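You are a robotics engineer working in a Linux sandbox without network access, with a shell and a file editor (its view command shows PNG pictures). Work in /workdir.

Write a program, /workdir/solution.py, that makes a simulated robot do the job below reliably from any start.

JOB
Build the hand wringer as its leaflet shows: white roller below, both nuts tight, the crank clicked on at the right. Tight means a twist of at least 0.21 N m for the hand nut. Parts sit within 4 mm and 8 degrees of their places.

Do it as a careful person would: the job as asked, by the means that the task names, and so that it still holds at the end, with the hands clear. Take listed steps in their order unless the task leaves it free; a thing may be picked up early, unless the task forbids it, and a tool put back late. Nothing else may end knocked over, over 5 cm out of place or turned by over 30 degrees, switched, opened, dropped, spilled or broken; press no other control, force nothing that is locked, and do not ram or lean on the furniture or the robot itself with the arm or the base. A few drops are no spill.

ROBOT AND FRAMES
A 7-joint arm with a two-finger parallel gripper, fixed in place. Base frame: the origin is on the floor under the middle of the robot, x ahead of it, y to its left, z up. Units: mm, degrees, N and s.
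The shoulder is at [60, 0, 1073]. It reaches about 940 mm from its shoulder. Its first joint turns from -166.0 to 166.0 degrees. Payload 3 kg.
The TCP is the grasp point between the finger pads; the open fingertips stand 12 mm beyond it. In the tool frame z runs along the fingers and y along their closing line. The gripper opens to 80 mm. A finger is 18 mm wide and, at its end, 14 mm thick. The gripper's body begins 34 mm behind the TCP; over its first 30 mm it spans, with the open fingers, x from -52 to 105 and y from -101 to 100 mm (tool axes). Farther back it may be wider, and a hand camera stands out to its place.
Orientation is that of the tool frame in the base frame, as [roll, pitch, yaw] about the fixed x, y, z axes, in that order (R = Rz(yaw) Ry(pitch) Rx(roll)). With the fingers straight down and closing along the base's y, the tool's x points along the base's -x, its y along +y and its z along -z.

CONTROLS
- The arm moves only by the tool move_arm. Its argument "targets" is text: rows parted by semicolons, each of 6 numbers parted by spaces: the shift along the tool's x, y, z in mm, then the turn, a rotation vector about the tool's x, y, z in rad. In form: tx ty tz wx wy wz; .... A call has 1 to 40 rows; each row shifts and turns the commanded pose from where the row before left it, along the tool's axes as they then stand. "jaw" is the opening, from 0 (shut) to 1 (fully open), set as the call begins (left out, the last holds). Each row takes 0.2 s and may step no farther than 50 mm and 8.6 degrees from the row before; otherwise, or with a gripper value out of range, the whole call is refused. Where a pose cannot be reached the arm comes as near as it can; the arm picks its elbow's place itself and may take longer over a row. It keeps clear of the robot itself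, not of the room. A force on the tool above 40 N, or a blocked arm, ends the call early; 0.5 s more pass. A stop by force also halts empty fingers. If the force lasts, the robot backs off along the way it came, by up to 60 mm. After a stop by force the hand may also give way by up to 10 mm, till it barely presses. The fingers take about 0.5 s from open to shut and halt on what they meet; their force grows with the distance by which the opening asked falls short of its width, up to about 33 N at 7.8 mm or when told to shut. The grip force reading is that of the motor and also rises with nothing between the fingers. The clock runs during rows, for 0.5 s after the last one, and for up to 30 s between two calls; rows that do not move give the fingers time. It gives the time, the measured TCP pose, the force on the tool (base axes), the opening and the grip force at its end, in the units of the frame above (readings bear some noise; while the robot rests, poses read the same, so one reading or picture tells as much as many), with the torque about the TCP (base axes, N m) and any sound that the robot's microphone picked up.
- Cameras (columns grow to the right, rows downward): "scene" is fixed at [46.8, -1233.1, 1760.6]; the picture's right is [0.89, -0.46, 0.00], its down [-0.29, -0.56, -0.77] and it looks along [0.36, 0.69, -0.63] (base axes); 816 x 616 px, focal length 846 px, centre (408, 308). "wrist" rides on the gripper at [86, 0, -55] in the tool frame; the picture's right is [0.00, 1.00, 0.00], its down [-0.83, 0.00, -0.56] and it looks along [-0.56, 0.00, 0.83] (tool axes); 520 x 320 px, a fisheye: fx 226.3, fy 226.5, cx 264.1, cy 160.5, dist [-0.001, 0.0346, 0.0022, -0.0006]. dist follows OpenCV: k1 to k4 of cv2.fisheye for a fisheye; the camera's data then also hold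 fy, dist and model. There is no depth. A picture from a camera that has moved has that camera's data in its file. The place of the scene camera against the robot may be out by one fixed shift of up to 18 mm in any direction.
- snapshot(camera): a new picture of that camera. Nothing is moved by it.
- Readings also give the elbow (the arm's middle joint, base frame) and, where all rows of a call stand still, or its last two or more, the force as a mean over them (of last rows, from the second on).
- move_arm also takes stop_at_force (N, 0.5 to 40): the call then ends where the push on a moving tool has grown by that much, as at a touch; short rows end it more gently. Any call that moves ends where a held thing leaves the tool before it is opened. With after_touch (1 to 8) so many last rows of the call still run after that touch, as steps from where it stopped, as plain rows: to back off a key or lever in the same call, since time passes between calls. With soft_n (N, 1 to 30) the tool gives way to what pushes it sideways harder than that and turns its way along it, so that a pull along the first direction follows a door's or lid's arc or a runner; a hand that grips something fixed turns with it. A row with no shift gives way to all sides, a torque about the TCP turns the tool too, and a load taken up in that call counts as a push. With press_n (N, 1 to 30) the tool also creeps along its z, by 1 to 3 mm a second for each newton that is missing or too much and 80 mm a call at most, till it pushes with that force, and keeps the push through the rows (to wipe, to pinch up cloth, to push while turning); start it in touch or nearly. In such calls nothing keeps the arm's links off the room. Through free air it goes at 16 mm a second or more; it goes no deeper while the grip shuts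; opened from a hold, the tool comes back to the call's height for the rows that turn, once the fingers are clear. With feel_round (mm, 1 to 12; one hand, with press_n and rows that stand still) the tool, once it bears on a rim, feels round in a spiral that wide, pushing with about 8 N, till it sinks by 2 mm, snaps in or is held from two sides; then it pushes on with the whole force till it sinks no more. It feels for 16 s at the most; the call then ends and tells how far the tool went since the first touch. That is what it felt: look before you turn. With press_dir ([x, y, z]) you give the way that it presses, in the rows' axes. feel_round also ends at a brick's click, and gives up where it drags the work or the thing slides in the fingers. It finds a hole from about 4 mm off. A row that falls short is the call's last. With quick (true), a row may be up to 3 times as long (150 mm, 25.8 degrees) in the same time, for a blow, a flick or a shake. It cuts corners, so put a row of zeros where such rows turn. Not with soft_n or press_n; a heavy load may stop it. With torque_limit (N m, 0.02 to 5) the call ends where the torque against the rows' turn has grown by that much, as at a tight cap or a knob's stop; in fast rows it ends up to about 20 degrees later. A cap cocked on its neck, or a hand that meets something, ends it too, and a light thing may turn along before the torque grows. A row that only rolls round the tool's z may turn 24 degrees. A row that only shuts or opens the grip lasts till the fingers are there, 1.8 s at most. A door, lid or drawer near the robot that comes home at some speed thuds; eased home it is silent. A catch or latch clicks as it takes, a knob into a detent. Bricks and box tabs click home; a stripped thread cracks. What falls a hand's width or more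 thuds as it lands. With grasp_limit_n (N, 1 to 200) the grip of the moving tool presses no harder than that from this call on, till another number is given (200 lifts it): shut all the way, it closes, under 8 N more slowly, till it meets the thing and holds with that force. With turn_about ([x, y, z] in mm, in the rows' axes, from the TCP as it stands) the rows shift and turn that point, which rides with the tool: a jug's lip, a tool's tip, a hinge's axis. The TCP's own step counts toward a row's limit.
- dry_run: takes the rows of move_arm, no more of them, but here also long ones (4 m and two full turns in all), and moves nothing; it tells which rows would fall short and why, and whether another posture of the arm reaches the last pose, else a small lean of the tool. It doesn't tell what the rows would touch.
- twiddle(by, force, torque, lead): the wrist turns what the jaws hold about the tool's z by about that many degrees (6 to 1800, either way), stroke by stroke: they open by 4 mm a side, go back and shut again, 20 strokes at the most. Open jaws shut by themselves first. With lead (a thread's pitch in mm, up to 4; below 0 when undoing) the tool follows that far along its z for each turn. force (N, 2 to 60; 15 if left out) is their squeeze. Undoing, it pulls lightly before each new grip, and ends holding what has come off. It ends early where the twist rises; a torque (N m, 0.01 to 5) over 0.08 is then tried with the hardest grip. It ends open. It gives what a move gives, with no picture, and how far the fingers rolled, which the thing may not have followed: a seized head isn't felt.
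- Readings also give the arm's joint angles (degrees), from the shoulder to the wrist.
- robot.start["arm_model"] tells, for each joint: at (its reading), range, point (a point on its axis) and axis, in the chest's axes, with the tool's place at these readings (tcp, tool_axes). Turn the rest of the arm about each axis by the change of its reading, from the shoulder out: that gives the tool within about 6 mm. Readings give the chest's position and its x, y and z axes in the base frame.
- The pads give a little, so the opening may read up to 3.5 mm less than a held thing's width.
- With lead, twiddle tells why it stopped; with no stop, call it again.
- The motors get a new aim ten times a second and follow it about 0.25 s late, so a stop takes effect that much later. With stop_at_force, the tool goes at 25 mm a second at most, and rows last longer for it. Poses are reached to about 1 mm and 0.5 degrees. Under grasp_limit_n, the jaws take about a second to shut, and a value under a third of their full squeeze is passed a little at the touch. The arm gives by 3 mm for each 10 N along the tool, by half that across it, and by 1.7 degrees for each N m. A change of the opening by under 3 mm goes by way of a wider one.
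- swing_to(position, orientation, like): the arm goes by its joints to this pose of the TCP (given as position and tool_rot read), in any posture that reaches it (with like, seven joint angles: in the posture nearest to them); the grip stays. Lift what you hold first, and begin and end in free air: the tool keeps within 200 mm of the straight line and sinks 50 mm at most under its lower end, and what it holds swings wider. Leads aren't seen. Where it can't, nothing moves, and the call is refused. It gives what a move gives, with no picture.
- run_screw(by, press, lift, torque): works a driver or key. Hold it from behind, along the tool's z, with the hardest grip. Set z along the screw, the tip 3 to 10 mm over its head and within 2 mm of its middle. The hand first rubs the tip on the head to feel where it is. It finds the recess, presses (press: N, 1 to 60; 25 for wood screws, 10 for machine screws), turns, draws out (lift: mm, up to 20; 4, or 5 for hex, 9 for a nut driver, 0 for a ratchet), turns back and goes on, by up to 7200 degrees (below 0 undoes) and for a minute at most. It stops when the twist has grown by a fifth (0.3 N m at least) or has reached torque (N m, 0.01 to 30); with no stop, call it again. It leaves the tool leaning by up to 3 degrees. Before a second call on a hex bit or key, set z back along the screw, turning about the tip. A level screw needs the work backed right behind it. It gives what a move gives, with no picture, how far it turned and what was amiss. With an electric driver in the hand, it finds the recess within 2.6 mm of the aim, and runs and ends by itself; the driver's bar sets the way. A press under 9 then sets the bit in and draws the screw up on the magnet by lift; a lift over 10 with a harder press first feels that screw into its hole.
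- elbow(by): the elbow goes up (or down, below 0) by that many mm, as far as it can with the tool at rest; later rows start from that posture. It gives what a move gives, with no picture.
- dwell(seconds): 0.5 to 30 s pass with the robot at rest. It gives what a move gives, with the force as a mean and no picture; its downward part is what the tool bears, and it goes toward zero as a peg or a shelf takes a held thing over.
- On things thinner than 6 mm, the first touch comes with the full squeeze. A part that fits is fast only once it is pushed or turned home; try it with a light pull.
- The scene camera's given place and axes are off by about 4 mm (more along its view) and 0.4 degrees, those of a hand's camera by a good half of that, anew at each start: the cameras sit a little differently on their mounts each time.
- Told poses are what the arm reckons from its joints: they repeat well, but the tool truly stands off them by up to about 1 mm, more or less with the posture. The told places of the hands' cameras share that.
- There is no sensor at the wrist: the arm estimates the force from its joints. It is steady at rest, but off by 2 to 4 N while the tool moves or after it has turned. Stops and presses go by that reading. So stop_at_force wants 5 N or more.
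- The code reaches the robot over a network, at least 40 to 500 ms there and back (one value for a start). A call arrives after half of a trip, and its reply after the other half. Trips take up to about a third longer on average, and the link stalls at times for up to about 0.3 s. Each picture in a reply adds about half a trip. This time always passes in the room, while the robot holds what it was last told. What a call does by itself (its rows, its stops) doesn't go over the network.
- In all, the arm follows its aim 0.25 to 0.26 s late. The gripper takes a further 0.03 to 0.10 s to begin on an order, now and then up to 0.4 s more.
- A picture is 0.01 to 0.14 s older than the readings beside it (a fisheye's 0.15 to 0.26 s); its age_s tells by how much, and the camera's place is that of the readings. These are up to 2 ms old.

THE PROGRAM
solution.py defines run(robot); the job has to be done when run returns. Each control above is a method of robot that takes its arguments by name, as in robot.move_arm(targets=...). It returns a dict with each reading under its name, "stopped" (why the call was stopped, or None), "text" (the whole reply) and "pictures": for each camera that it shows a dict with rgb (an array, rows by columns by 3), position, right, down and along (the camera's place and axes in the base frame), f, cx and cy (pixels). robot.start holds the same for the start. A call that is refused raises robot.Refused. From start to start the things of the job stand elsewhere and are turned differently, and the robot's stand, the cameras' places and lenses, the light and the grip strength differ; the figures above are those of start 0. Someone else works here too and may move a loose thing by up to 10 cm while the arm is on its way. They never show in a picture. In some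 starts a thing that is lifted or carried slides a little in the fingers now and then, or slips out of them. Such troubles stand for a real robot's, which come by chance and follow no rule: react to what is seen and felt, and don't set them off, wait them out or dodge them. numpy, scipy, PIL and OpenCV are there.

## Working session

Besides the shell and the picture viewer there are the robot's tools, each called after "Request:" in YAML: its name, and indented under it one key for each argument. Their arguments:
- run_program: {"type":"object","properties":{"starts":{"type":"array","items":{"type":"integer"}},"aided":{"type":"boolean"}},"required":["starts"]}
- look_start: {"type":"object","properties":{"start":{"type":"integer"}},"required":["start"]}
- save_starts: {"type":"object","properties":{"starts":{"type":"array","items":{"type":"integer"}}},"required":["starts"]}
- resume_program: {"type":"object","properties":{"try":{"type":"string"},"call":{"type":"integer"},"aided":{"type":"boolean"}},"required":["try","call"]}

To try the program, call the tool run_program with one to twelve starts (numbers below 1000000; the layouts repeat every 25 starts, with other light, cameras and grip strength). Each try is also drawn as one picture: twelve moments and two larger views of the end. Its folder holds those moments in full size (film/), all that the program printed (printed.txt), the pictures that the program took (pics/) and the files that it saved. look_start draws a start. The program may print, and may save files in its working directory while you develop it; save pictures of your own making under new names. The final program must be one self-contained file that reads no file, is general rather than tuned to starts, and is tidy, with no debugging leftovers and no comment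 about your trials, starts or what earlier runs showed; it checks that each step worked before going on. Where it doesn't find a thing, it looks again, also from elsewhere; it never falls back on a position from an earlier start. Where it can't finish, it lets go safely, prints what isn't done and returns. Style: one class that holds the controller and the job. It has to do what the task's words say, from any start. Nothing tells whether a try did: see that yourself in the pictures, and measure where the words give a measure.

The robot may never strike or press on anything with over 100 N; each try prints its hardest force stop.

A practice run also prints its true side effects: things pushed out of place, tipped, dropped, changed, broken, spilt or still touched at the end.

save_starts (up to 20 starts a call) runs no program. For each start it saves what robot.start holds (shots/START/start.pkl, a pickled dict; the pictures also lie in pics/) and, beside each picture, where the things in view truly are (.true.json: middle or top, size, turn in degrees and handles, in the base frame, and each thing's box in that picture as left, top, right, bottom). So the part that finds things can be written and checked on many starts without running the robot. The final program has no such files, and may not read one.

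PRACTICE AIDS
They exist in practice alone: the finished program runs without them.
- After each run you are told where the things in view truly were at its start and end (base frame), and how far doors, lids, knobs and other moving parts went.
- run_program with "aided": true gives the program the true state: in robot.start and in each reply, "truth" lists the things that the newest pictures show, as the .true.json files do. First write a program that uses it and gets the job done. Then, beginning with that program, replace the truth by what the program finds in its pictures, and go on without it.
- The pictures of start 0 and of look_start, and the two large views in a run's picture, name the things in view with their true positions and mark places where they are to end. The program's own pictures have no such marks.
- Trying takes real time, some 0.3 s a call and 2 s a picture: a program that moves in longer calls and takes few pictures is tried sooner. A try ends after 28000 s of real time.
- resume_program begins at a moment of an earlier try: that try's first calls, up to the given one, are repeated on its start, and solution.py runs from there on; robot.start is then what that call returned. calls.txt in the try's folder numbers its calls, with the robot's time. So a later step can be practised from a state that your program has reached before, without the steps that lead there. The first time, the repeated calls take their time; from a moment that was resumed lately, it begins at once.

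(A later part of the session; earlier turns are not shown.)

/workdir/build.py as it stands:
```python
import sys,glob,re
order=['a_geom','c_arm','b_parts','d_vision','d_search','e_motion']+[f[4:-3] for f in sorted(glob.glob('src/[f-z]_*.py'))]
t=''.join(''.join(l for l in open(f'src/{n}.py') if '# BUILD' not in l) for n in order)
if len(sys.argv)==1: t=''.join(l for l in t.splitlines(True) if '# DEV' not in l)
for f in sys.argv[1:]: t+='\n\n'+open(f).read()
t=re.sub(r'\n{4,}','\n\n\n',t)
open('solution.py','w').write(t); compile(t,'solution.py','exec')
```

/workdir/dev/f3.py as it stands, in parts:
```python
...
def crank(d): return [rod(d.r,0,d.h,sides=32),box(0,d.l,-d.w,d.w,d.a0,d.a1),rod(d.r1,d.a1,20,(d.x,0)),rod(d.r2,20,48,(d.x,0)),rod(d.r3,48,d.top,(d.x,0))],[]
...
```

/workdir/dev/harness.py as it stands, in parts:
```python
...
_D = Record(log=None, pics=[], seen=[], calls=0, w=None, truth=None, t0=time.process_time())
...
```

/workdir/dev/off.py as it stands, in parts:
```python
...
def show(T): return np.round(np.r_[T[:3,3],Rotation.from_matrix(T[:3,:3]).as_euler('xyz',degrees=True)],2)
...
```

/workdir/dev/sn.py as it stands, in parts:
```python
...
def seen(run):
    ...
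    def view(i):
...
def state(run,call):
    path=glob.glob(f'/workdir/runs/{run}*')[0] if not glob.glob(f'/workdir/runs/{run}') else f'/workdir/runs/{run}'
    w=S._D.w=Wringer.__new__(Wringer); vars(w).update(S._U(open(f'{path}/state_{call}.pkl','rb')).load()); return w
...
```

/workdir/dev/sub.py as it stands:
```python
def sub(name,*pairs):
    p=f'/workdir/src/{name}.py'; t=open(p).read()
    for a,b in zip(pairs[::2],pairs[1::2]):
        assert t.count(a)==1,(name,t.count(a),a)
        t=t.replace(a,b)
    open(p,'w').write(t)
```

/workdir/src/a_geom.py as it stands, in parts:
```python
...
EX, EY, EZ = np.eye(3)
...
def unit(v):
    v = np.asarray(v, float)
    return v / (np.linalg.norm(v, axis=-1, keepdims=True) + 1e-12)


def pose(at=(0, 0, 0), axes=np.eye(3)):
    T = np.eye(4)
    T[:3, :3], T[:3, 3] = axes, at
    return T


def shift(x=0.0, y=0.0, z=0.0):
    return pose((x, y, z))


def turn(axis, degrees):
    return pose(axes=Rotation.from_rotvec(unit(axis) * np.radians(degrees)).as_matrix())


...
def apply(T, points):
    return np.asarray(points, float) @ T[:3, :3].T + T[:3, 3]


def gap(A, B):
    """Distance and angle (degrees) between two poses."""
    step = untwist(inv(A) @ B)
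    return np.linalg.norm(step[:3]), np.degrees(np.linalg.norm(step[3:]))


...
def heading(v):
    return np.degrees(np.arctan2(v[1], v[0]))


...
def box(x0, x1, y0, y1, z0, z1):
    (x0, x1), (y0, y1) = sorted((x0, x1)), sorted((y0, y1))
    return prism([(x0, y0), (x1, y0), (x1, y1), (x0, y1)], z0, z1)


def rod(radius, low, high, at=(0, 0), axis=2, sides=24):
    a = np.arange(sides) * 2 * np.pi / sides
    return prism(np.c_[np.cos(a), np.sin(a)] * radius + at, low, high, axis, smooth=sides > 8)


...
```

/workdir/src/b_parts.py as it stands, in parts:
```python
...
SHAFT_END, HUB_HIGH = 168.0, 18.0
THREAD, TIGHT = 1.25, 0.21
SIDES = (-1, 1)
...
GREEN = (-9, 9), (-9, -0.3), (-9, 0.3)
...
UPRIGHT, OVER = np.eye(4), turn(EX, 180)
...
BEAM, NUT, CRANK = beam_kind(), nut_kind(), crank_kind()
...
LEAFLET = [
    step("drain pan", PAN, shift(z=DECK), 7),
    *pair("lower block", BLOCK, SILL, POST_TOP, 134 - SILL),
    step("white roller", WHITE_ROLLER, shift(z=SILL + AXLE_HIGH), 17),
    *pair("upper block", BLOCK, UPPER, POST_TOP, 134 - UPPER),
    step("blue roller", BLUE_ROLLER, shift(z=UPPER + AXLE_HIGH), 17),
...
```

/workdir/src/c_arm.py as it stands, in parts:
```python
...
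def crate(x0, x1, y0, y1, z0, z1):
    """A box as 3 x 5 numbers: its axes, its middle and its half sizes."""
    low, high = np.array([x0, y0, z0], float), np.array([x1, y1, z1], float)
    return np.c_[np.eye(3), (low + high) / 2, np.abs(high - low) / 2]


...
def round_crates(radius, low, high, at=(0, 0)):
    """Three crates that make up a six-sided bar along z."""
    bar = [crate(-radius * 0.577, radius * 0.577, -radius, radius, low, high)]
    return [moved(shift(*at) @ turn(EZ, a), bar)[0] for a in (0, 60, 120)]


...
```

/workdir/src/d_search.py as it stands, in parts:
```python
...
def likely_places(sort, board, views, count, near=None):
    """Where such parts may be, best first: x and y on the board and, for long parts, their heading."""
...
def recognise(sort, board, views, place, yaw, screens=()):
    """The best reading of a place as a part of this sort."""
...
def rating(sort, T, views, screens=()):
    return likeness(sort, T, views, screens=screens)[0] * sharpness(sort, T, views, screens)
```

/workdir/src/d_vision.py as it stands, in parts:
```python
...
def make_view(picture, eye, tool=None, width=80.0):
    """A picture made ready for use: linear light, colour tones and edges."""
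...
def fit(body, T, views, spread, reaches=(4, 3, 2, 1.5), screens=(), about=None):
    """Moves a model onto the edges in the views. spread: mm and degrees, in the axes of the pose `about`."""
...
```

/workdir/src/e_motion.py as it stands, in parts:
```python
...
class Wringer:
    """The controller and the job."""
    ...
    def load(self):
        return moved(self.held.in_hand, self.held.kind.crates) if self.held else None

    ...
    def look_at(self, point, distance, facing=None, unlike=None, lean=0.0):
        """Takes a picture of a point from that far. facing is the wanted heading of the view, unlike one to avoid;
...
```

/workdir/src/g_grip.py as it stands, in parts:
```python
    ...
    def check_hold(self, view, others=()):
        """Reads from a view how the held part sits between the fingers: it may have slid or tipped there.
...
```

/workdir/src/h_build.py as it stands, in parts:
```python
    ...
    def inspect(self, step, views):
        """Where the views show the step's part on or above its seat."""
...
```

View /workdir/v/a.png

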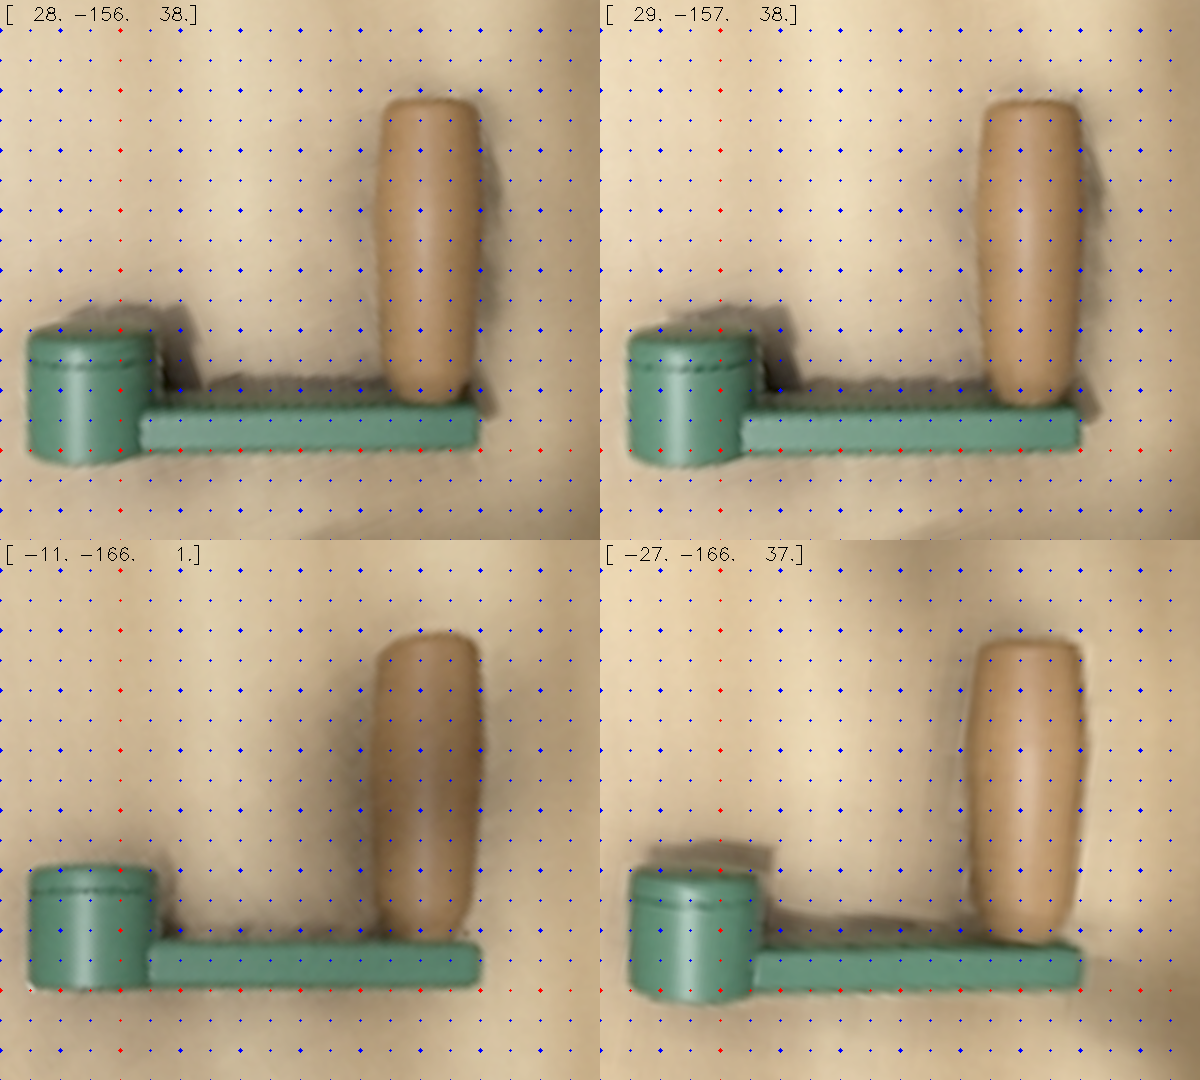

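```bash
cd /workdir && export OMP_NUM_THREADS=1 OPENBLAS_NUM_THREADS=1; sed -n 1,20p src/a_geom.py; grep -n HUB_HIGH src/*.py; cp -r src dev/src_024; python - <<'E'
import sys; sys.path.insert(0,'/workdir/dev')
from sub import sub
print(open('/workdir/dev/sub.py').read())
E
cat src/g_grip.py
```

```text
"""Builds the hand wringer in the order of its leaflet.

Every part is a small solid model. Its pose, lying or held, comes from fitting the model's edges to
pictures of the hand camera. Grips are chosen by reach and clearance. Lengths are in mm, poses 4 x 4.
"""
import contextlib
import itertools
import re
import time
from types import SimpleNamespace as Record

import cv2
import numpy as np
from numpy.linalg import inv
from scipy import ndimage
from scipy.spatial.transform import Rotation

EX, EY, EZ = np.eye(3)


src/b_parts.py:9:SHAFT_END, HUB_HIGH = 168.0, 18.0
src/b_parts.py:108:    pieces = [rod(11, 0, HUB_HIGH), box(0, 64, -6.7, 6.7, 0.01, 7)]
src/b_parts.py:110:    crates = round_crates(11, 0, HUB_HIGH) + [crate(0, 64, -7, 7, 0, 7), crate(47, 65, -9, 9, 7, 58)]
def sub(name,*pairs):
    p=f'/workdir/src/{name}.py'; t=open(p).read()
    for a,b in zip(pairs[::2],pairs[1::2]):
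        assert t.count(a)==1,(name,t.count(a),a)
        t=t.replace(a,b)
    open(p,'w').write(t)


    # ------------------------------------------------------------ choosing a grip

    def strain(self, tools, before, opening, without):
        """The cost of going straight from the poses `before` to the tool poses; infinite where it cannot be done."""
        cost = np.full(len(tools), np.inf)
        floor = separation(moved(tools, hand_crates(opening)), moved(self.board, BOARD.crates[:2]))
        i = np.flatnonzero((floor > 0.4) & np.isfinite(slant(tools)))
        if len(i):
            joints, spare = postures(self.arm, tools[i])
            i, joints, spare = i[spare > 3], joints[spare > 3], spare[spare > 3]
        if len(i):
            earlier, miss = solve(self.arm, before[i], joints)
            spare = np.minimum(spare, np.where(miss < 0.5, leeway(self.arm, earlier), 0))
            room = np.min([self.clearance(T, opening, without=without, joints=q, floor=False)
                           for T, q in ((tools[i], joints), ((tools[i] + before[i]) / 2, None), (before[i], earlier))], 0)
            cost[i] = np.where((spare > 3) & (room > 0.8), 5 * np.maximum(0, 7 - room) + 1.5 * np.maximum(0, 15 - spare)
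                               + np.maximum(0, 15 - joints[:, 5]).clip(0, 30), np.inf)
        return cost

    def handiness(self, part, places, holds):
        """Roughly what the best of these grips would cost if the part lay at each of the places."""
        tools = (shift(z=4) @ np.array(places)[:, None] @ [grip.tool for grip in holds]).reshape(-1, 4, 4)
        cost = slant(tools) + self.strain(tools, tools @ shift(z=-HOVER), min(80, holds[0].width + 18), part)
        return (cost.reshape(len(places), -1) + [grip.cost for grip in holds]).min(1)

    def ways_to_grip(self, part, fitting):
        """Grips on a lying part, raised till the fingers clear the ground. Those that only move it may be askew."""
        skews = [(UPRIGHT, 0)]
        if not fitting:
            skews += [(turn(EX, a), 2.5 * abs(a)) for a in (-8, 8, -16, 16)]
            skews += [(turn(EZ, a), 1.5 * abs(a)) for a in (-10, 10, -20, 20) if part.kind in (BLOCK, PAD)]
        options = []
        for grip in part.kind.grips:
            square = part.pose @ grip.tool
            if square[2, 2] < -0.45 and abs(square[2, 1]) < 0.62 and (grip.fitting or not fitting):
                options += [Record(tool=square @ skew, skew=skew, width=grip.width, opening=min(80, grip.width + play),
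                                   cost=grip.cost + extra + 12 * (play < 10)) for skew, extra in skews for play in (18, 8)]
        tips = np.array(list(itertools.product((-9, 9), (-14, -0.01, 0.01, 14), (12,))))
        pad, crates, usable = np.mgrid[-6:7:4, 0:1, -4:11:1.5].reshape(3, -1).T, part.kind.crates, []
        for option in options:
            sweep = np.concatenate([tips + np.sign(tips) * (0, width / 2, 0) for width in (option.width, option.opening)])
            sweep = apply(inv(self.board) @ option.tool, sweep)
            lift = max(0.0, (ground(sweep) + 1.3 - sweep[:, 2]).max())
            option.tool = option.tool @ pose(lift * option.tool[2, :3] * (1, 0, 1) / (1 - option.tool[2, 1] ** 2))
            within = inv(part.pose) @ option.tool
            touches = apply(within, pad + np.outer(SIDES, EY)[:, None] * (option.width / 2 - 2.5))
            local = np.einsum("sncj,cjk->snck", touches[:, :, None] - crates[:, :, 3], crates[:, :, :3])
            bearing = (np.abs(local) < crates[:, :, 4]).all(3).any(2).mean(1).min()
            if lift < 9 and bearing > 0.22:
                option.hold = within @ option.skew.T
                option.cost += lift + 100 * max(0, 0.5 - bearing) + slant(option.tool)
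                option.cost += 40 * sum(max(gap(option.tool, failed)) < 15 for failed in self.failed_grips)
                usable.append(option)
        return sorted(usable, key=lambda option: option.cost)

    def choose_grip(self, part, options, ends, back):
        """The best grip that both takes the part where it lies and leaves it at one of the ends (pose, cost).
        back: the shift from an end to where the last straight stretch begins."""
        extra = np.array([cost for _, cost in ends for _ in part.kind.alike])
        ends = np.array([end @ same for end, _ in ends for same in part.kind.alike])
        best, known = Record(cost=np.inf), {}
        for first in range(0, len(options) if len(ends) else 0, 50):
            batch = [option for option in options[first:first + 50] if option.cost + extra.min() < best.cost - 10]
            fresh = [option for option in batch if not hasattr(option, "strain")]
            for opening in {option.opening for option in fresh}:
                some = [option for option in fresh if option.opening == opening]
                tools = np.array([option.tool for option in some])
                for option, strain in zip(some, self.strain(tools, tools @ shift(z=-HOVER), opening, part)):
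                    option.strain = strain
            for option in sorted(batch, key=lambda option: option.cost + option.strain):
                tools = ends @ option.hold
                costs = option.cost + option.strain + extra + slant(tools)
                tried = [e for e in np.argsort(costs) if costs[e] < best.cost - 5]
                keys = {e: (option.width, *np.round(tools[e, :3] * (50, 50, 50, 1) + 0.01).ravel()) for e in tried}
                new = dict(itertools.islice({key: tools[e] for e, key in keys.items() if key not in known}.items(), 150))
                if new:
                    poses = np.array(list(new.values()))
                    known.update(zip(new, self.strain(poses, pose(back) @ poses, option.width + 10, part)))
                for e, key in keys.items():
                    if costs[e] + known.get(key, np.inf) < best.cost:
                        best = Record(**{**vars(option), "cost": costs[e] + known[key], "end": ends[e], "direct": False})
        return best if best.cost < np.inf else None

    def next_step(self, sort):
        return next(step for step in LEAFLET if step.kind is sort and step.name not in self.built)

    def seats(self, step):
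        """The poses at which the step's part may be let go, each with a cost, and the way back from them."""
        seat, rolls = self.frame @ step.seat, range(-70, 71, 10) if step.kind is CRANK else (0,)
        return ([(seat @ shift(z=step.slack) @ turn(EZ, roll), 0.3 * abs(roll) + 20 * bool(roll)) for roll in rolls],
                seat[:3, 2] * (step.entry - step.slack + 12))

    def fitting_grips(self, part):
        """The few best grips for building a part in, wherever it comes from."""
        holds = [grip for grip in part.kind.grips if grip.fitting and grip.tool[2, 2] < -0.6][:60]
        ends, back = self.seats(self.next_step(part.kind))
        ends = np.array([end @ same for end, _ in ends for same in part.kind.alike[::1 + len(part.kind.alike) // 7]])
        tools = (ends[:, None] @ [grip.tool for grip in holds]).reshape(-1, 4, 4)
        cost = (slant(tools) + self.strain(tools, pose(back) @ tools, holds[0].width + 10, part)).reshape(len(ends), -1)
        holds = [Record(tool=grip.tool, width=grip.width, cost=grip.cost + best) for grip, best in zip(holds, cost.min(0))]
        return sorted(holds, key=lambda grip: grip.cost)[:4]

    def plan_direct(self, part):
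        plan = self.choose_grip(part, self.ways_to_grip(part, True), *self.seats(self.next_step(part.kind)))
        if plan:
            plan.direct = True
        return plan

    def plan_aside(self, part, options=None):
        """Takes a part to a free place on the board from where it is easy to build in, or at least to a better lie."""
        sort, options, fixed = part.kind, options or self.ways_to_grip(part, False), self.obstacles(part, floor=False)
        spots = np.array([self.board @ shift(*spot) for spot in np.mgrid[-400:401:40, -80:121:40].reshape(2, -1).T])
        poles = moved(spots, [crate(-1, 1, -1, 1, 0, 150)])
        room = separation(poles, fixed, 80) + 0.5 * separation(poles, moved(self.frame, FRAME.crates), 150)
        reach = np.linalg.norm((spots[:, :3, 3] - self.arm.points[1])[:, :2], axis=1)
        way = np.linalg.norm(spots[:, :3, 3] - part.pose[:3, 3], axis=1)
        spots = spots[np.argsort(0.3 * np.maximum(0, np.abs(reach - 560) - 80) + 0.07 * way - room)]
        leans = [(UPRIGHT, 0)]
        if abs(part.pose[2, 2]) < 0.6 or part.pose[2, 2] < 0 and sort is not BUFFER:
            leans += [(turn(axis, a), abs(a)) for axis in (EX, EY) for a in (-20, -10, 10, 20)]
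        standing = lambda spot, T: spot @ shift(z=-apply(T, sort.body.corners)[:, 2].min()) @ T
        holds = self.fitting_grips(part)
        for rest, some in itertools.product(sort.rests, (spots[:2], spots[2:8], spots[8:40:4])):
            places = [spot @ turn(EZ, yaw) for spot in some for yaw in range(0, 360, 30)]
            lying = np.array([standing(place, rest) for place in places])
            space = separation(moved(lying, sort.crates), fixed)
            costs = np.where(space > 12, 30 - space, np.inf)
            costs += self.handiness(part, lying, holds) if rest is UPRIGHT else 100
            plan = self.choose_grip(part, options, [(standing(place, lean @ rest), cost + extra) for lean, extra in leans
                                                    for place, cost in zip(places, costs) if cost < np.inf], 40 * EZ)
            if plan or all(getattr(option, "strain", 0) == np.inf for option in options):
                return plan
        return None

    def plan(self, part, detour):
        """How to take a part: straight to its seat, or to a handy place first, which counts `detour` more."""
        direct = self.plan_direct(part) if detour else None
        aside = None if direct and direct.cost < detour + 10 else self.plan_aside(part)
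        return direct if direct and (not aside or direct.cost < aside.cost + detour) else aside

    def plan_drag(self, part):
        """A shift after which the part can be gripped, and a tool pose that presses on the part for it."""
        sort, on_board = part.kind, inv(self.board) @ part.pose
        up = np.abs(on_board[2, :3]).argmax()
        tilt = np.cross(on_board[:3, up] * np.sign(on_board[2, up]), EZ)
        flat = pose(on_board[:3, 3], Rotation.from_rotvec(tilt).as_matrix() @ on_board[:3, :3])
        shifts = [turn(EZ, a)[:3, 0] * length for a in range(0, 360, 20) for length in (25, 45, 70, 100, 140)]
        ends = []
        for way in shifts:
            points = apply(pose(way) @ flat, sort.sketch.points)
            ends.append(self.board @ shift(z=ground(points).max() - points[:, 2].min()) @ pose(way) @ flat)
        fixed = self.obstacles(part, floor=False)
        if apply(on_board, sort.sketch.points)[:, 2].min() < -6 and np.linalg.norm(tilt) < 0.025:
            fixed = np.concatenate([fixed, moved(self.board, BOARD.crates[1:2])])
        shifts, ends = np.array(shifts) @ self.board[:3, :3].T, np.array(ends)
        room = np.array([separation(moved([pose(share * way) @ part.pose for way in shifts], sort.crates), fixed)
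                         for share in np.linspace(0, 1, 6)])
        holds = sorted((grip for grip in sort.grips if (flat @ grip.tool)[2, 2] < -0.99), key=lambda grip: grip.cost)[:6]
        reach = np.linalg.norm((ends[:, :3, 3] - self.arm.points[1])[:, :2], axis=1)
        cost = 0.15 * np.linalg.norm(shifts, axis=1) + 0.5 * np.maximum(0, reach - 730) + 0.5 * (30 - room[-1])
        cost += np.minimum(self.handiness(part, ends, holds), 150) if holds else 0
        cost[(room.min(0) < min(room[0, 0] - 0.5, 8)) | (apply(inv(self.board), ends[:, :3, 3])[:, 1] < -150)] = np.inf

        tools, effort = [], []
        for x in (0, -40, 40, -75, 75) if sort.long else (0,):
            plumb = apply(part.pose, sort.spot + x * EX) + np.outer(np.arange(60, -30, -0.5), EZ)
            top = plumb[inside(sort.body, apply(inv(part.pose), plumb + 7 * part.pose[:3, 1])).argmax()]
            for yaw, pitch in itertools.product(range(0, 360, 20), (0, -15, 15, -30, 30, -45, 45)):
                T = turn(EZ, yaw) @ aimed(-EZ, EX) @ turn(EY, pitch)
                tools.append(pose(top - apply(T, (8 * np.sign(-pitch), 0, 12))) @ T)
                effort.append(0.2 * abs(x))
        tools = np.array(tools)
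        pressing = lambda way: self.strain(pose(way + 4 * EZ) @ tools, pose(way + 40 * EZ) @ tools, 0, part)
        effort += slant(tools) + pressing(0 * EZ)
        for k in np.argsort(cost)[:5]:
            total = cost[k] + effort + pressing(shifts[k] / 2) + pressing(shifts[k])
            if total.min() < np.inf:
                return shifts[k], tools[total.argmin()]
        raise Trouble(f"the {sort.name} cannot be got at where it lies")

    # ------------------------------------------------------------ handling

    def drag(self, part):
        """Presses the shut fingers on a part that cannot be gripped where it lies, and slides it along."""
        way, tool = self.plan_drag(part)
        LOG("drag", part.kind.name, way @ self.frame[:3, :3], inv(self.frame) @ tool)  # DEV
        self.move(rest=1, opening=0)
        self.travel(shift(z=35) @ tool)
        self.move(shift(z=-5) @ tool, stop_at_force=6, speed=25)
        self.forget(part)
        self.hint(part.kind, part.pose[:3, 3] + way)
        self.move(pose(way) @ self.aim, speed=25, press_n=10, press_dir=self.in_tool(-EZ))
        self.move(shift(z=40) @ self.aim)
        self.move(rest=1, opening=80)

    def close_in(self, part, detour):
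        """Brings the open hand over a part, seen closely from two sides. Gives the plan for it, or None to begin anew."""
        middle, plan = apply(part.pose, part.kind.middle), self.plan(part, detour)
        distance = 150 + 0.3 * part.kind.size[0]
        change = lambda: gap(plan.tool, part.pose @ plan.hold @ plan.skew)
        if self.width < 78:
            self.move(rest=1, opening=80)
        views = [self.look_at(middle, distance, unlike=plan and heading(-plan.tool[:3, 0]), lean=12)]
        self.review(views[0], middle)
        for _ in range(4):
            if not self.is_loose(part):
                break
            if not plan or change()[0] > 3 or change()[1] > 5:
                plan = self.plan(part, detour)
            if plan and (plan.cost < 110 or not part.kind.long or part.kind.rolls):
                self.move(rest=1, opening=plan.opening)
                self.failed_grips.append(plan.tool)
                self.travel(plan.tool @ shift(z=-HOVER))
                self.failed_grips.pop()
                views.append(self.look())
            elif len(views) > 1:
                return self.drag(part)
            else:
                plan = None
                views.append(self.look_at(middle, distance, unlike=heading(-views[0].tool[:3, 0]), lean=12))
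            self.review(views[-1], middle, part if self.read_anew(part, views) else None)
            LOG("plan", *((plan.cost, "grip", plan.hold, "skew", untwist(plan.skew)[3:] * 57.3, "open", plan.opening, "direct", plan.direct, "change", *change()) if plan else (None,)))  # DEV
            if plan and self.is_loose(part) and change()[0] < 4 and change()[1] < 6:
                if self.clearance(part.pose @ plan.hold @ plan.skew, plan.opening, without=part, floor=False)[0] > 0:
                    return plan
                plan = None
        return None

    def pick_up(self, part, plan):
        target = part.pose @ plan.hold @ plan.skew
        self.failed_grips.append(target)
        if self.move(target, stop_at_force=10, speed=50) and gap(self.tool, target)[0] > 3:
            self.move(self.tool @ shift(z=-HOVER))
            raise Trouble(f"the fingers met something on their way to the {part.kind.name}")
        self.move(rest=3, opening=0)
        self.forget(part)
        if not -4.5 < self.width - plan.width < (1.5 if plan.skew is UPRIGHT else 8):
            self.move(rest=2, opening=plan.opening)
            self.move(self.aim @ shift(z=-HOVER))
            raise Trouble(f"the fingers did not close square on the {part.kind.name}")
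        x, _, z, _, pitch, _ = untwist(plan.skew @ inv(self.tool) @ target @ plan.skew.T)
        as_it_lay = inv(self.tool) @ part.pose
        self.held = Record(kind=part.kind, width=self.width, origin=part.pose,
                           in_hand=twist([x, 0, z, 0, pitch, 0]) @ inv(plan.hold))
        self.move(shift(z=35) @ self.aim @ shift(z=-10), speed=100)
        self.failed_grips.pop()
        self.check_hold(self.look(), [] if plan.skew is UPRIGHT else [as_it_lay, between(as_it_lay, self.held.in_hand, 0.5)])

    def check_hold(self, view, others=()):
        """Reads from a view how the held part sits between the fingers: it may have slid or tipped there.
        A slide across the fingers or along the line of sight takes better evidence."""
        held, sort = self.held, self.held.kind
        T = self.tool @ held.in_hand
        along = T[:3, 0] if sort.long else self.tool[:3, 0]
        pivot = aimed(np.cross(along, self.tool[:3, 1]), along, apply(self.tool, 5 * EZ))
        slides = np.mgrid[(slice(0, 1) if sort.long else slice(-9, 10, 1.5), slice(0, 1), slice(-6, 13, 1.5))]
        slides, guesses = slides.reshape(3, -1).T @ pivot[:3, :3].T, []
        ray = unit(pivot[:3, 3] - view.eye[:3, 3])
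        odds = lambda slide: 1 / (1 + (slide @ ray / 20) ** 2 + (slide @ self.tool[:3, 0] / 8) ** 2)
        for pitch in range(-35, 36, 5):
            tipped = pivot @ turn(EY, pitch) @ inv(pivot) @ T
            scores = likeness(sort, tipped, [view], slides, rough=True) * odds(slides) ** 0.5
            guesses.append((scores.max(), pose(slides[scores.argmax()]) @ tipped))
        guesses = [guess for _, guess in sorted(guesses, key=lambda guess: -guess[0])[:3]]
        readings = [fit(sort.body, guess, [view], (2, 0.2, 1.5, 0.3, 3, 0.3), (5, 3, 2, 1.5), about=pivot)
                    for guess in [T, *guesses, *(self.tool @ other for other in others)]]
        scores = np.array([rating(sort, reading, [view]) * odds((reading @ inv(T) @ pivot - pivot)[:3, 3])
                           for reading in readings])
        best = scores.argmax() if scores.max() > 1.15 * scores[0] + 0.02 else 0
        held.score = scores[best]  # DEV
        SEEN("held", held, [view], readings[best])  # DEV
        LOG("   slide", inv(self.tool) @ readings[best] @ inv(held.in_hand), scores, "truth off", OFF(sort, readings[best], self.tool))  # DEV
        held.in_hand = inv(self.tool) @ readings[best]

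    def let_go(self, away=None):
        """Opens the fingers and draws the hand back. Gives the pose at which the part was left."""
        held, self.held = self.held, None
        left = self.tool @ held.in_hand
        self.move(rest=3, opening=held.width + 10)
        self.move(self.aim @ shift(z=-HOVER) if away is None else pose(away) @ self.aim, speed=120)
        return left

    def present_hold(self):
        return [Record(hold=inv(self.held.in_hand), width=self.held.width, cost=0.0, strain=0.0)]

    def set_down(self, place):
        """Puts the held part down at the place or, where its hold does not allow that, at another."""
        sort, part = self.held.kind, Record(kind=self.held.kind, pose=place)
        tool = shift(z=3) @ place @ inv(self.held.in_hand)
        if self.strain(tool[None], shift(z=40) @ tool[None], self.held.width + 6, None)[0] == np.inf:
            plan = self.plan_aside(part, self.present_hold())
            hanging = aimed(-EZ, self.tool[:3, 0]) @ self.held.in_hand
            place = plan.end if plan else pose(apply(place, sort.middle) - apply(hanging, sort.middle)) @ hanging
            LOG("other place", plan and plan.cost, inv(self.frame) @ place)  # DEV
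        self.travel(shift(z=40) @ place @ inv(self.held.in_hand))
        view = self.look()
        self.check_hold(view)
        self.review(view, place[:3, 3])
        tool = place @ inv(self.held.in_hand)
        self.move(shift(z=30) @ tool)
        self.move(shift(z=-0.5) @ tool, stop_at_force=7, speed=20)
        self.hint(sort, self.let_go()[:3, 3], 170)

    def fetch(self, step):
        """Ends with a part for the step in the hand, held so that it can be built in."""
        seat, detour = apply(self.frame, step.seat[:3, 3]), 45
        for _ in range(12):
            part = min(self.lying(step.kind), key=lambda other: np.linalg.norm(other.pose[:3, 3] - seat) / 2
                       + np.linalg.norm(other.pose[:3, 3] - self.tool[:3, 3]) - 400 * abs(other.pose[2, 2]))
            plan = self.close_in(part, detour)
            if plan:
                self.pick_up(part, plan)
                if plan.direct:
                    return
                self.set_down(plan.end)
                detour += 100
        raise Trouble(f"the {step.kind.name} could not be picked up the right way")

    def make_room(self, step):
        """Moves away the parts that would be hard to get at once this step's part is in."""
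        future = Record(kind=step.kind, pose=self.frame @ step.seat)
        for part in list(self.loose):
            near = (np.abs(apply(inv(self.frame), part.pose[:3, 3])[:2]) < (270, 130)).all()
            if not near or part.kind.long or not self.is_loose(part):
                continue
            now = self.plan_aside(part)
            self.loose.append(future)
            later = self.plan_aside(part)
            self.loose.pop()
            LOG("room", part.kind.name, now and now.cost, later and later.cost)  # DEV
            if now and (not later or later.cost > now.cost + 30):
                plan = self.close_in(part, None)
                if plan:
                    self.pick_up(part, plan)
                    self.set_down(plan.end)
                self.follow_hint(part.kind)
```

```bash
cd /workdir && export OMP_NUM_THREADS=1 OPENBLAS_NUM_THREADS=1; python - <<'E'
import sys; sys.path.insert(0,'/workdir/dev')
from sub import sub
sub('a_geom','from scipy import ndimage\n','from scipy import ndimage\nfrom scipy.spatial import ConvexHull\n',
'def hull(pieces):','''def barrel(profile, at=(0, 0), sides=16):
    """A convex, rounded piece turned about z. profile: pairs of radius and height."""
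    shape = ConvexHull(np.concatenate([rod(radius, z, z + 1, at, sides=sides).corners[:sides] for radius, z in profile]))
    normals, planes = shape.equations[:, :3], np.unique(shape.equations.round(6), axis=0)
    edges = [(*shape.points[np.intersect1d(*shape.simplices[[i, j]])], normals[i], normals[j], True)
             for i, others in enumerate(shape.neighbors) for j in others if i < j and normals[i] @ normals[j] < 0.99999]
    return Record(corners=shape.points, edges=edges, normals=planes[:, :3], levels=-planes[:, 3])


def hull(pieces):''')
E
python build.py dev/harness.py; cat > dev/crank_data.py <<'E'
from sn import *
data=[]
for r in sorted(glob.glob('/workdir/runs/02[0134]_*')):
    try: D=seen(r.split('/')[-1])
    except Exception as e: continue
    for k,(what,kind,T,idx) in enumerate(D.seen):
        if kind=='crank' and what in('kept','held','built') and min(idx)>=0:
            V=[D.view(i) for i in idx]
            data.append((r[-12:],k,what,T,V,D.frame,D.board))
print(len(data))
D=seen('024_start100')
side=(D.seen[133][2],{i:D.view(i) for i in range(114,198)},D.frame,D.board)
pickle.dump((data,side),open('/tmp/crank.pkl','wb'))
E
python dev/crank_data.py; ls -la /tmp/crank.pkl; free -g
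```

```text
-rw-r--r-- 1 agent agent 1320196552 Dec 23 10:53 /tmp/crank.pkl
               total        used        free      shared  buff/cache   available
Mem:               3           0           3           0           0           3
Swap:              0           0           0bash:  8101 Killed                     python dev/crank_data.py
```

```bash
cd /workdir && export OMP_NUM_THREADS=1 OPENBLAS_NUM_THREADS=1; rm /tmp/crank.pkl; cat > dev/crank_data.py <<'E'
from sn import *
def slim(D,i):
    v=D.view(i); D.cache.clear(); return (D.pics[i]['pic'],v.eye,v.tool,v.width,v.wood)
def fat(s):
    v=make_view(*s[:4]); v.wood=s[4]; return v
if __name__=='__main__':
    data=[]
    for r in sorted(glob.glob('/workdir/runs/02[134]_*')):
        try: D=seen(r.split('/')[-1])
        except Exception as e: continue
        for k,(what,kind,T,idx) in enumerate(D.seen):
            if kind=='crank' and what in('kept','held','built') and min(idx)>=0:
                data.append((r[-12:],k,what,T,[slim(D,i) for i in idx],D.frame,D.board))
    print(len(data))
    D=seen('024_start100')
    side=(D.seen[133][2],{i:slim(D,i) for i in range(114,198)},D.frame,D.board)
    pickle.dump((data,side),open('/tmp/crank.pkl','wb'))
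E
python dev/crank_data.py; ls -la /tmp/crank.pkl
cat > dev/q.py <<'E'
from crank_data import *
data,side=pickle.load(open('/tmp/crank.pkl','rb'))
sets=[]
for r,k,what,T,V,F,B in data:
    if what=='kept' and T[2,2]>0.99 and len(sets)<9: sets.append([T,[fat(s) for s in V],1,(2,2,.1,.1,.1,3)])
n=0
for r,k,what,T,V,F,B in data:
    if what=='held' and abs(T[2,2])<0.2 and n<5: sets.append([T,[fat(s) for s in V],.5,(1,1,1,2,2,2)]); n+=1
sets.append([side[0]@shift(-4.7),[fat(side[1][i]) for i in (158,167,125,196,132,116,117,197)],5,(2,2,1,2,2,3)])
def model(p):
    R,H,c,W,A,L,X,r0,r1,r2,r3,top=p
    pieces=[barrel([(R,0),(R,H-c),(R-c,H)],sides=24),box(0,L,-W,W,0.01,A),barrel([(r0,A-.5),(r1,15),(r2,38),(r3,top-1),(r3-1,top)],(X,0))]
    return kind('crank',GREEN,pieces,[crate(0,1,0,1,0,1)],painted=lambda x,y,z:x<45)
def score(K,refit=False):
    out=[]
    for s in sets:
        T=fit(K.body,s[0],s[1],s[3],(3,2,1.5) if refit else (1.5,))
        if refit: s[0]=T
        out.append(rating(K,T,s[1]))
    return np.array(out)
w=np.array([s[2] for s in sets]); w=w/w.sum()
print('old',score(CRANK,True))
p=np.array([10.8,19.5,1,6.7,7.7,64,56,6,7.8,9,7.7,58.]);best=score(model(p),True); print(best); best=score(model(p))@w
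for st in (.6,.4,.25):
    for i in range(len(p)):
        for d in (st,-st):
            moved_=False
            while True:
                q=p.copy(); q[i]+=d
                if q[2]<0.1: break
                s=score(model(q))@w
                if s>best+2e-4: p,best,moved_=q,s,True
                else: break
            if moved_: break
    print(p,best,score(model(p),True),flush=True); best=score(model(p))@w
print(show(inv(side[2])@sets[-1][0]))
E
time python dev/q.py
```

```text
150
-rw-r--r-- 1 agent agent 138058921 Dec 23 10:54 /tmp/crank.pkl
old [0.29 0.27 0.3  0.29 0.33 0.37 0.34 0.25 0.28 0.37 0.36 0.39 0.4  0.37 0.35]
[0.4  0.4  0.42 0.45 0.44 0.5  0.49 0.37 0.39 0.42 0.41 0.46 0.52 0.38 0.4 ]
[10.8 19.5  1.   6.7  7.1 64.  56.   7.8  7.8  9.6  7.7 57.4] 0.44782140653788116 [0.42 0.41 0.45 0.45 0.46 0.49 0.51 0.41 0.39 0.38 0.42 0.48 0.46 0.41 0.48]
[10.8 19.9  1.4  6.7  7.1 63.6 56.   7.4  7.8  9.6  7.7 57.8] 0.4595503319898278 [0.42 0.44 0.45 0.44 0.48 0.5  0.52 0.43 0.39 0.4  0.42 0.48 0.45 0.4  0.49]
[11.05 19.9   1.9   6.95  6.85 63.6  56.    7.4   7.8   9.6   7.7  57.55] 0.46940200748296534 [0.45 0.41 0.45 0.49 0.56 0.5  0.54 0.42 0.44 0.32 0.39 0.44 0.49 0.42 0.5 ]
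[ 264.02 -187.32    9.51  -85.42    3.47   83.44]
real	0m32.755s
user	0m32.258s
sys	0m0.406s
```

```bash
cd /workdir && export OMP_NUM_THREADS=1 OPENBLAS_NUM_THREADS=1; cat > dev/crank_test.py <<'E'
from crank_data import *
data,side=pickle.load(open('/tmp/crank.pkl','rb'))
F,B=side[2],side[3]
true=F@pose([264.02,-187.32,9.51],Rotation.from_euler('xyz',[-85.42,3.47,83.44],degrees=True).as_matrix())
def test(V,B,true):
    out=[]
    for place,yaw in likely_places(CRANK,B,V,20,(true[:3,3],120)):
        p=recognise(CRANK,B,V,place,yaw)
        if p.pose is not None: out.append((round(p.score,2),*np.round(gap(p.pose,true),1)))
    return ' | '.join('%.2f %.1f %.1f'%o for o in sorted(out)[::-1][:3])
t=time.time()
for idx in ([114],[115],[114,115],[116],[117],[116,117],[126,127],[132],[133],[190,191],[196,197],[118,119,120]):
    print(idx,test([fat(side[1][i]) for i in idx],B,true))
print(time.time()-t)
for r,k,what,T,V,F,B in [d for d in data if d[2]=='kept'][::4]:
    print(r,k,round(T[2,2],2),test([fat(s) for s in V[:1]],B,T))
E
python dev/crank_test.py; python - <<'E'
import sys; sys.path.insert(0,'/workdir/dev')
from sub import sub
sub('b_parts','SHAFT_END, HUB_HIGH = 168.0, 18.0\nTHREAD, TIGHT = 1.25, 0.21','SHAFT_END, THREAD, TIGHT = 168.0, 1.25, 0.21',
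'''    pieces = [rod(11, 0, HUB_HIGH), box(0, 64, -6.7, 6.7, 0.01, 7)]
    pieces += [rod(radius, low, high, (56, 0), sides=12) for radius, low, high in ((7.5, 7, 20), (9, 20, 48), (7.5, 48, 58))]
    crates = round_crates(11, 0, HUB_HIGH) +''','''    pieces = [barrel([(11, 0), (11, 18.3), (9.3, 20)], sides=24), box(0, 64, -6.9, 6.9, 0.01, 7),
              barrel([(6.8, 6.5), (8, 15), (9.4, 38), (7.7, 57), (6.7, 58)], (56, 0))]
    crates = round_crates(11, 0, 18) +''',
'rests=(UPRIGHT, turn(EX, 90), turn(EX, -90)), holds=holds)','rests=(UPRIGHT, *(turn(EY, 3.5) @ turn(EX, s * 86) for s in SIDES)), holds=holds)')
sub('d_search','''    for (odd, rest), spin in itertools.product(enumerate(sort.rests), range(0, 360, 15) if yaw is None else (yaw, yaw + 180)):''',
'''    spins = range(0, 360, 15 if sort.size[0] < 50 else 8) if yaw is None else (yaw, yaw + 180)
    for (odd, rest), spin in itertools.product(enumerate(sort.rests), spins):''')
E
python build.py dev/harness.py; echo NEW; python dev/crank_test.py
```

```text
[114] 0.14 2.5 8.9 | 0.08 53.6 176.7
[115] 0.17 14.6 85.8 | 0.09 58.4 178.7
[114, 115] 0.14 1.9 8.5 | 0.08 55.4 176.7
[116] 0.12 2.6 9.4 | 0.07 51.0 177.9
[117] 0.10 53.3 176.7 | 0.10 3.2 8.2
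[116, 117] 0.11 3.2 8.2 | 0.10 53.3 176.7
[126, 127] 0.20 54.0 176.5 | 0.17 4.7 8.7
[132] 0.14 52.9 176.6 | 0.12 3.3 8.9
[133] 0.19 12.6 93.1 | 0.02 54.2 118.4
[190, 191] 0.30 4.3 6.0 | 0.20 51.3 176.5
[196, 197] 0.13 2.6 7.5 | 0.06 53.4 176.8
[118, 119, 120] 0.15 7.0 9.5 | 0.09 56.7 176.7
15.618927478790283
/021_start10 116 1.0 0.35 0.6 0.2 | 0.07 40.2 176.7
/021_start18 133 1.0 0.36 0.6 0.0 | 0.18 51.9 178.7
/021_start22 131 1.0 0.34 0.2 0.1 | 0.10 3.9 0.4
/021_start27 119 1.0 0.25 0.4 2.1 | 0.07 42.0 177.6
/021_start28 128 0.0 0.25 54.7 123.9 | 0.19 1.2 0.5 | 0.14 109.3 123.3
/021_start29 134 1.0 0.36 0.5 0.2 | 0.09 14.8 0.1
023_start105 140 1.0 0.26 0.7 0.1
023_start116 120 1.0 0.27 1.7 1.7 | 0.13 53.1 173.3
024_start100 130 0.0 0.14 0.1 0.3 | 0.12 51.1 180.0
024_start105 139 1.0 0.27 0.6 0.1 | 0.10 9.6 0.1
024_start124 115 1.0 0.20 3.4 3.0 | 0.17 52.2 175.9
NEW
[114] 0.18 4.9 3.5 | 0.09 53.5 179.6
[115] 0.27 5.2 2.0 | 0.15 53.9 173.1
[114, 115] 0.29 5.5 0.6 | 0.14 54.0 173.2
[116] 0.49 1.1 0.7 | 0.19 52.9 173.1
[117] 0.35 0.9 0.6 | 0.10 18.7 0.9
[116, 117] 0.44 0.1 0.7 | 0.14 53.0 173.1
[126, 127] 0.39 4.5 0.7 | 0.18 51.8 173.0
[132] 0.44 1.2 0.6 | 0.12 53.0 173.2
[133] 0.44 1.0 0.7 | 0.03 59.0 84.8
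[190, 191] 0.46 1.5 0.7 | 0.20 50.5 172.9
[196, 197] 0.46 0.3 0.6 | 0.10 51.7 173.1
[118, 119, 120] 0.39 0.9 0.7 | 0.13 53.7 173.1
21.831987142562866
/021_start10 116 1.0 0.46 0.5 0.2 | 0.09 45.3 180.0
/021_start18 133 1.0 0.53 0.8 0.3 | 0.18 52.7 178.6
/021_start22 131 1.0 0.43 0.2 0.2 | 0.13 4.0 0.5
/021_start27 119 1.0 0.50 0.4 0.3 | 0.10 19.0 86.1
/021_start28 128 0.0 0.30 0.7 5.3 | 0.25 61.6 129.3 | 0.11 113.4 175.1
/021_start29 134 1.0 0.47 0.3 0.1 | 0.12 13.3 0.1
023_start105 140 1.0 0.32 0.6 0.2
023_start116 120 1.0 0.50 0.2 0.1 | 0.14 53.4 171.4
024_start100 130 0.0 0.44 53.1 176.6 | 0.12 0.4 5.3
024_start105 139 1.0 0.23 2.3 1.9 | 0.13 9.8 2.1
024_start124 115 1.0 0.49 1.0 0.1 | 0.22 53.3 178.8
```

```bash
cd /workdir && export OMP_NUM_THREADS=1 OPENBLAS_NUM_THREADS=1; cat > dev/q.py <<'E'
from crank_data import *
data,side=pickle.load(open('/tmp/crank.pkl','rb'))
S.SEEN=lambda *a:None; S.LOG=lambda *a:None
for r,k,what,T,V,F,B in data:
    V=[fat(s) for s in V]
    w=S._D.w=Wringer.__new__(Wringer); w.frame=F; w.board=B; w.loose=[]; w.built={}; w.held=None
    if what=='held' and abs(T[2,2])<.2:
        w.tool=V[0].tool; w.held=Record(kind=CRANK,in_hand=inv(w.tool)@T); w.check_hold(V[0])
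        N=w.tool@w.held.in_hand
        print(r,what,'%.2f'%w.held.score,(N[:3,3]-T[:3,3])@F[:3,:3],round(gap(N,T)[1],1))
    if what=='built':
        p=w.inspect(LEAFLET[-1],V); print(r,what,len(V),'%.2f'%p.score,p.offset)
E
python dev/q.py | sort -k2,2 -s
```

```text
/021_start10 built 1 0.38 [ 0.5   0.27 -1.06]
/021_start11 built 1 0.42 [-0.02 -0.21  0.14]
/021_start13 built 1 0.45 [-0.01 -1.19  0.05]
/021_start18 built 1 0.50 [ 0.15 -1.02  0.23]
/021_start19 built 1 0.48 [-0.35  0.96 -2.46]
/021_start22 built 1 0.45 [ 0.43 -0.96  0.28]
/021_start23 built 1 0.44 [ 0.1   0.52 -0.48]
/021_start26 built 1 0.44 [ 0.65 -0.63  0.88]
/021_start27 built 1 0.47 [ 0.1  -1.06 -0.48]
/021_start28 built 1 0.07 [-0.35  0.08 -1.13]
/021_start28 built 2 0.06 [-0.13  0.09 10.02]
/021_start28 built 3 0.06 [-0.37  0.3   8.83]
/021_start28 built 1 0.39 [0.13 0.56 0.46]
/021_start29 built 1 0.41 [0.81 0.09 0.89]
/021_start42 built 1 0.35 [ 0.35  0.84 -0.17]
023_start105 built 1 0.38 [0.46 0.57 2.03]
023_start105 built 2 0.23 [0.47 0.52 2.06]
023_start105 built 3 0.16 [0.45 0.46 2.01]
023_start109 built 1 0.40 [ 0.21  0.34 -0.14]
023_start112 built 1 0.40 [ 0.21 -0.08  0.42]
023_start116 built 1 0.40 [ 0.56 -0.53  1.76]
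023_start121 built 1 0.42 [-0.11 -0.08  0.26]
024_start100 built 1 0.37 [-0.68 -0.26 -0.24]
024_start105 built 1 0.15 [-0.36 -0.71 -0.16]
024_start105 built 2 0.12 [-0.35 -0.54 -1.33]
024_start105 built 3 0.09 [-0.35 -0.53 -1.45]
024_start109 built 1 0.38 [-0.05  0.15 -1.71]
024_start116 built 1 0.45 [ 0.33  0.1  -0.66]
024_start124 built 1 0.42 [ 0.29  0.18 -0.5 ]
/024_start29 built 1 0.34 [ 0.12 -0.3  -0.26]
/021_start10 held 0.33 [-0.07 -0.04 -0.11] 0.1
/021_start11 held 0.41 [0.09 0.   0.11] 0.8
/021_start13 held 0.46 [ 0.48 -0.01  0.87] 1.9
/021_start18 held 0.52 [-0.46 -0.01  0.38] 1.2
/021_start19 held 0.44 [ 0.02 -0.01  0.37] 1.8
/021_start22 held 0.38 [ 0.36  0.05 -0.19] 0.2
/021_start23 held 0.41 [ 0.23  0.01 -0.16] 0.0
/021_start26 held 0.37 [-0.32  0.    0.02] 0.4
/021_start27 held 0.42 [ 0.28 -0.04  0.25] 1.6
/021_start28 held 0.15 [ 0.08  0.09 -0.02] 0.2
/021_start28 held 0.22 [-0.04  0.06  0.02] 0.4
/021_start28 held 0.38 [ 0.07 -0.12  0.13] 1.0
/021_start28 held 0.48 [-0.23  0.04  0.03] 0.3
/021_start29 held 0.38 [ 0.2  -0.03 -0.09] 0.2
/021_start42 held 0.43 [ 0.31  0.11 -0.2 ] 0.2
023_start105 held 0.40 [ 0.22 -0.18  0.15] 1.7
023_start109 held 0.46 [-0.16  0.06 -0.01] 0.2
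023_start112 held 0.36 [ 0.23 -0.02 -0.1 ] 0.3
023_start116 held 0.45 [0.41 0.04 0.41] 0.9
023_start121 held 0.36 [ 0.47 -0.07  0.49] 1.3
024_start100 held 0.18 [-0.46  0.03  0.26] 0.3
024_start100 held 0.35 [ 0.6  -0.08  0.55] 1.4
024_start105 held 0.43 [ 0.33 -0.18  0.16] 1.7
024_start109 held 0.39 [-0.34  0.08  0.16] 0.7
024_start116 held 0.47 [ 0.37 -0.02  0.72] 1.4
024_start124 held 0.49 [0.41 0.01 0.52] 1.5
/024_start29 held 0.41 [ 0.29 -0.1   0.  ] 0.3
```

```bash
cd /workdir && export OMP_NUM_THREADS=1 OPENBLAS_NUM_THREADS=1; python - <<'E'
import sys; sys.path.insert(0,'/workdir/dev')
from sub import sub
sub('f_find','if np.linalg.norm(part.pose[:3, 3] - near) < 70 + part.kind.size[0] / 2]','if np.linalg.norm(part.pose[:2, 3] - near[:2]) < 70 + part.kind.size[0] / 2]')
sub('e_motion','''        spot = apply(self.mount, distance * unit([0, -0.1, 1]))
        tools, cost = [], []
        for yaw, tilt, pitch in itertools.product(range(0, 360, 15), (0, -12, 12, 24, 36), {lean, lean / 2, 0.0}):
''','''        tools, cost = [], []
        for yaw, tilt, pitch, farther in itertools.product(range(0, 360, 15), (0, -12, 12, 24, 36), {lean, lean / 2, 0.0}, (0, 50)):
''','''            tools.append(pose(point - apply(T, spot)) @ T)
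''','''            tools.append(pose(point - apply(T @ self.mount, (distance + farther) * unit([0, -0.1, 1]))) @ T)
''','cost.append(abs(tilt) + abs(pitch - lean) + (0','cost.append(abs(tilt) + abs(pitch - lean) + 2.5 * farther + (0',
'return self.look_at(point, distance + 50, facing, unlike, lean)','return self.look_at(point, distance + 100, facing, unlike, lean)')
E
python build.py dev/harness.py; cat build.py; ls dev; cat > dev/q.py <<'E'
from sn import *
import os,re
for r in sorted(glob.glob('/workdir/runs/02[14]_*')):
    call=max(int(re.findall(r'state_(\d+)',f)[0]) for f in glob.glob(r+'/state_*'))
    w=state(r.split('/')[-1],call); w.width=80
    step=LEAFLET[-1]; w.built['crank']=Record(kind=CRANK,pose=w.frame@step.seat)
    middle = apply(w.frame @ step.seat, step.kind.spot); facing = heading(w.frame[:3, 3] - middle)
    out=[]
    w.travel=lambda T,j: out.append(apply(inv(w.frame),(T@w.mount)[:3,3]).round()); w.look=lambda:None
    t=time.time()
    for turned in (0,60): w.look_at(middle,170,facing+turned)
    print(r[-12:],out,round(time.time()-t,1))
E
python dev/q.py
```

```text
import sys,glob,re
order=['a_geom','c_arm','b_parts','d_vision','d_search','e_motion']+[f[4:-3] for f in sorted(glob.glob('src/[f-z]_*.py'))]
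t=''.join(''.join(l for l in open(f'src/{n}.py') if '# BUILD' not in l) for n in order)
if len(sys.argv)==1: t=''.join(l for l in t.splitlines(True) if '# DEV' not in l)
for f in sys.argv[1:]: t+='\n\n'+open(f).read()
t=re.sub(r'\n{4,}','\n\n\n',t)
open('solution.py','w').write(t); compile(t,'solution.py','exec')
base.py
cam.py
col.py
crank_data.py
crank_test.py
e1.py
e2.py
e3.py
f1.py
f2.py
f3.py
f4.py
f5.py
f6.py
final_022.py
fitdev.py
g1.py
g2.py
g3.py
g4.py
g5.py
g6.py
g7.py
g8.py
hand.py
harness.py
k1.py
off.py
p1.py
p2.py
p3.py
q.py
s1.py
s2.py
slips.py
sn.py
src_024
sub.py
t1.py
t2.py
t3.py
t4.py
t5.py
t6.py
t7.py
t8.py
tile.py
tl.py
/021_start10 [array([ 196., -111.,  194.]), array([232., 125., 237.])] 0.4
/021_start11 [array([237., -71., 205.]), array([237., -71., 205.])] 0.4
/021_start13 [array([267.,  -1., 263.]), array([232., 124., 238.])] 0.4
/021_start18 [array([ 207., -113.,  189.]), array([224., 127., 238.])] 0.3
/021_start19 [array([ 203., -113.,  191.]), array([227., 127., 238.])] 0.3
/021_start22 [array([ 202., -111.,  192.]), array([ 202., -111.,  192.])] 0.4
/021_start23 [array([ 207., -113.,  189.]), array([224., 128., 238.])] 0.3
/021_start26 [array([269.,   0., 262.]), array([231., 126., 236.])] 0.4
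/021_start27 [array([268.,   0., 263.]), array([235., 124., 237.])] 0.3
/021_start28 [array([234., -98., 189.]), array([234., -98., 189.])] 0.5
/021_start29 [array([ 169., -142.,  163.]), array([263.,  26., 263.])] 0.4
/021_start42 [array([267.,  -0., 263.]), array([264.,  27., 263.])] 0.3
024_start100 [array([267.,   0., 263.]), array([256., 107., 238.])] 0.3
024_start105 [array([268.,   0., 263.]), array([264.,  27., 263.])] 0.6
024_start109 [array([ 223., -113.,  182.]), array([214., 130., 240.])] 0.4
024_start116 [array([268.,  -0., 263.]), array([252., 110., 238.])] 0.4
024_start124 [array([267.,  -1., 263.]), array([237., 121., 238.])] 0.5
/024_start29 [array([ 169., -142.,  163.]), array([263.,  26., 263.])] 0.4
```

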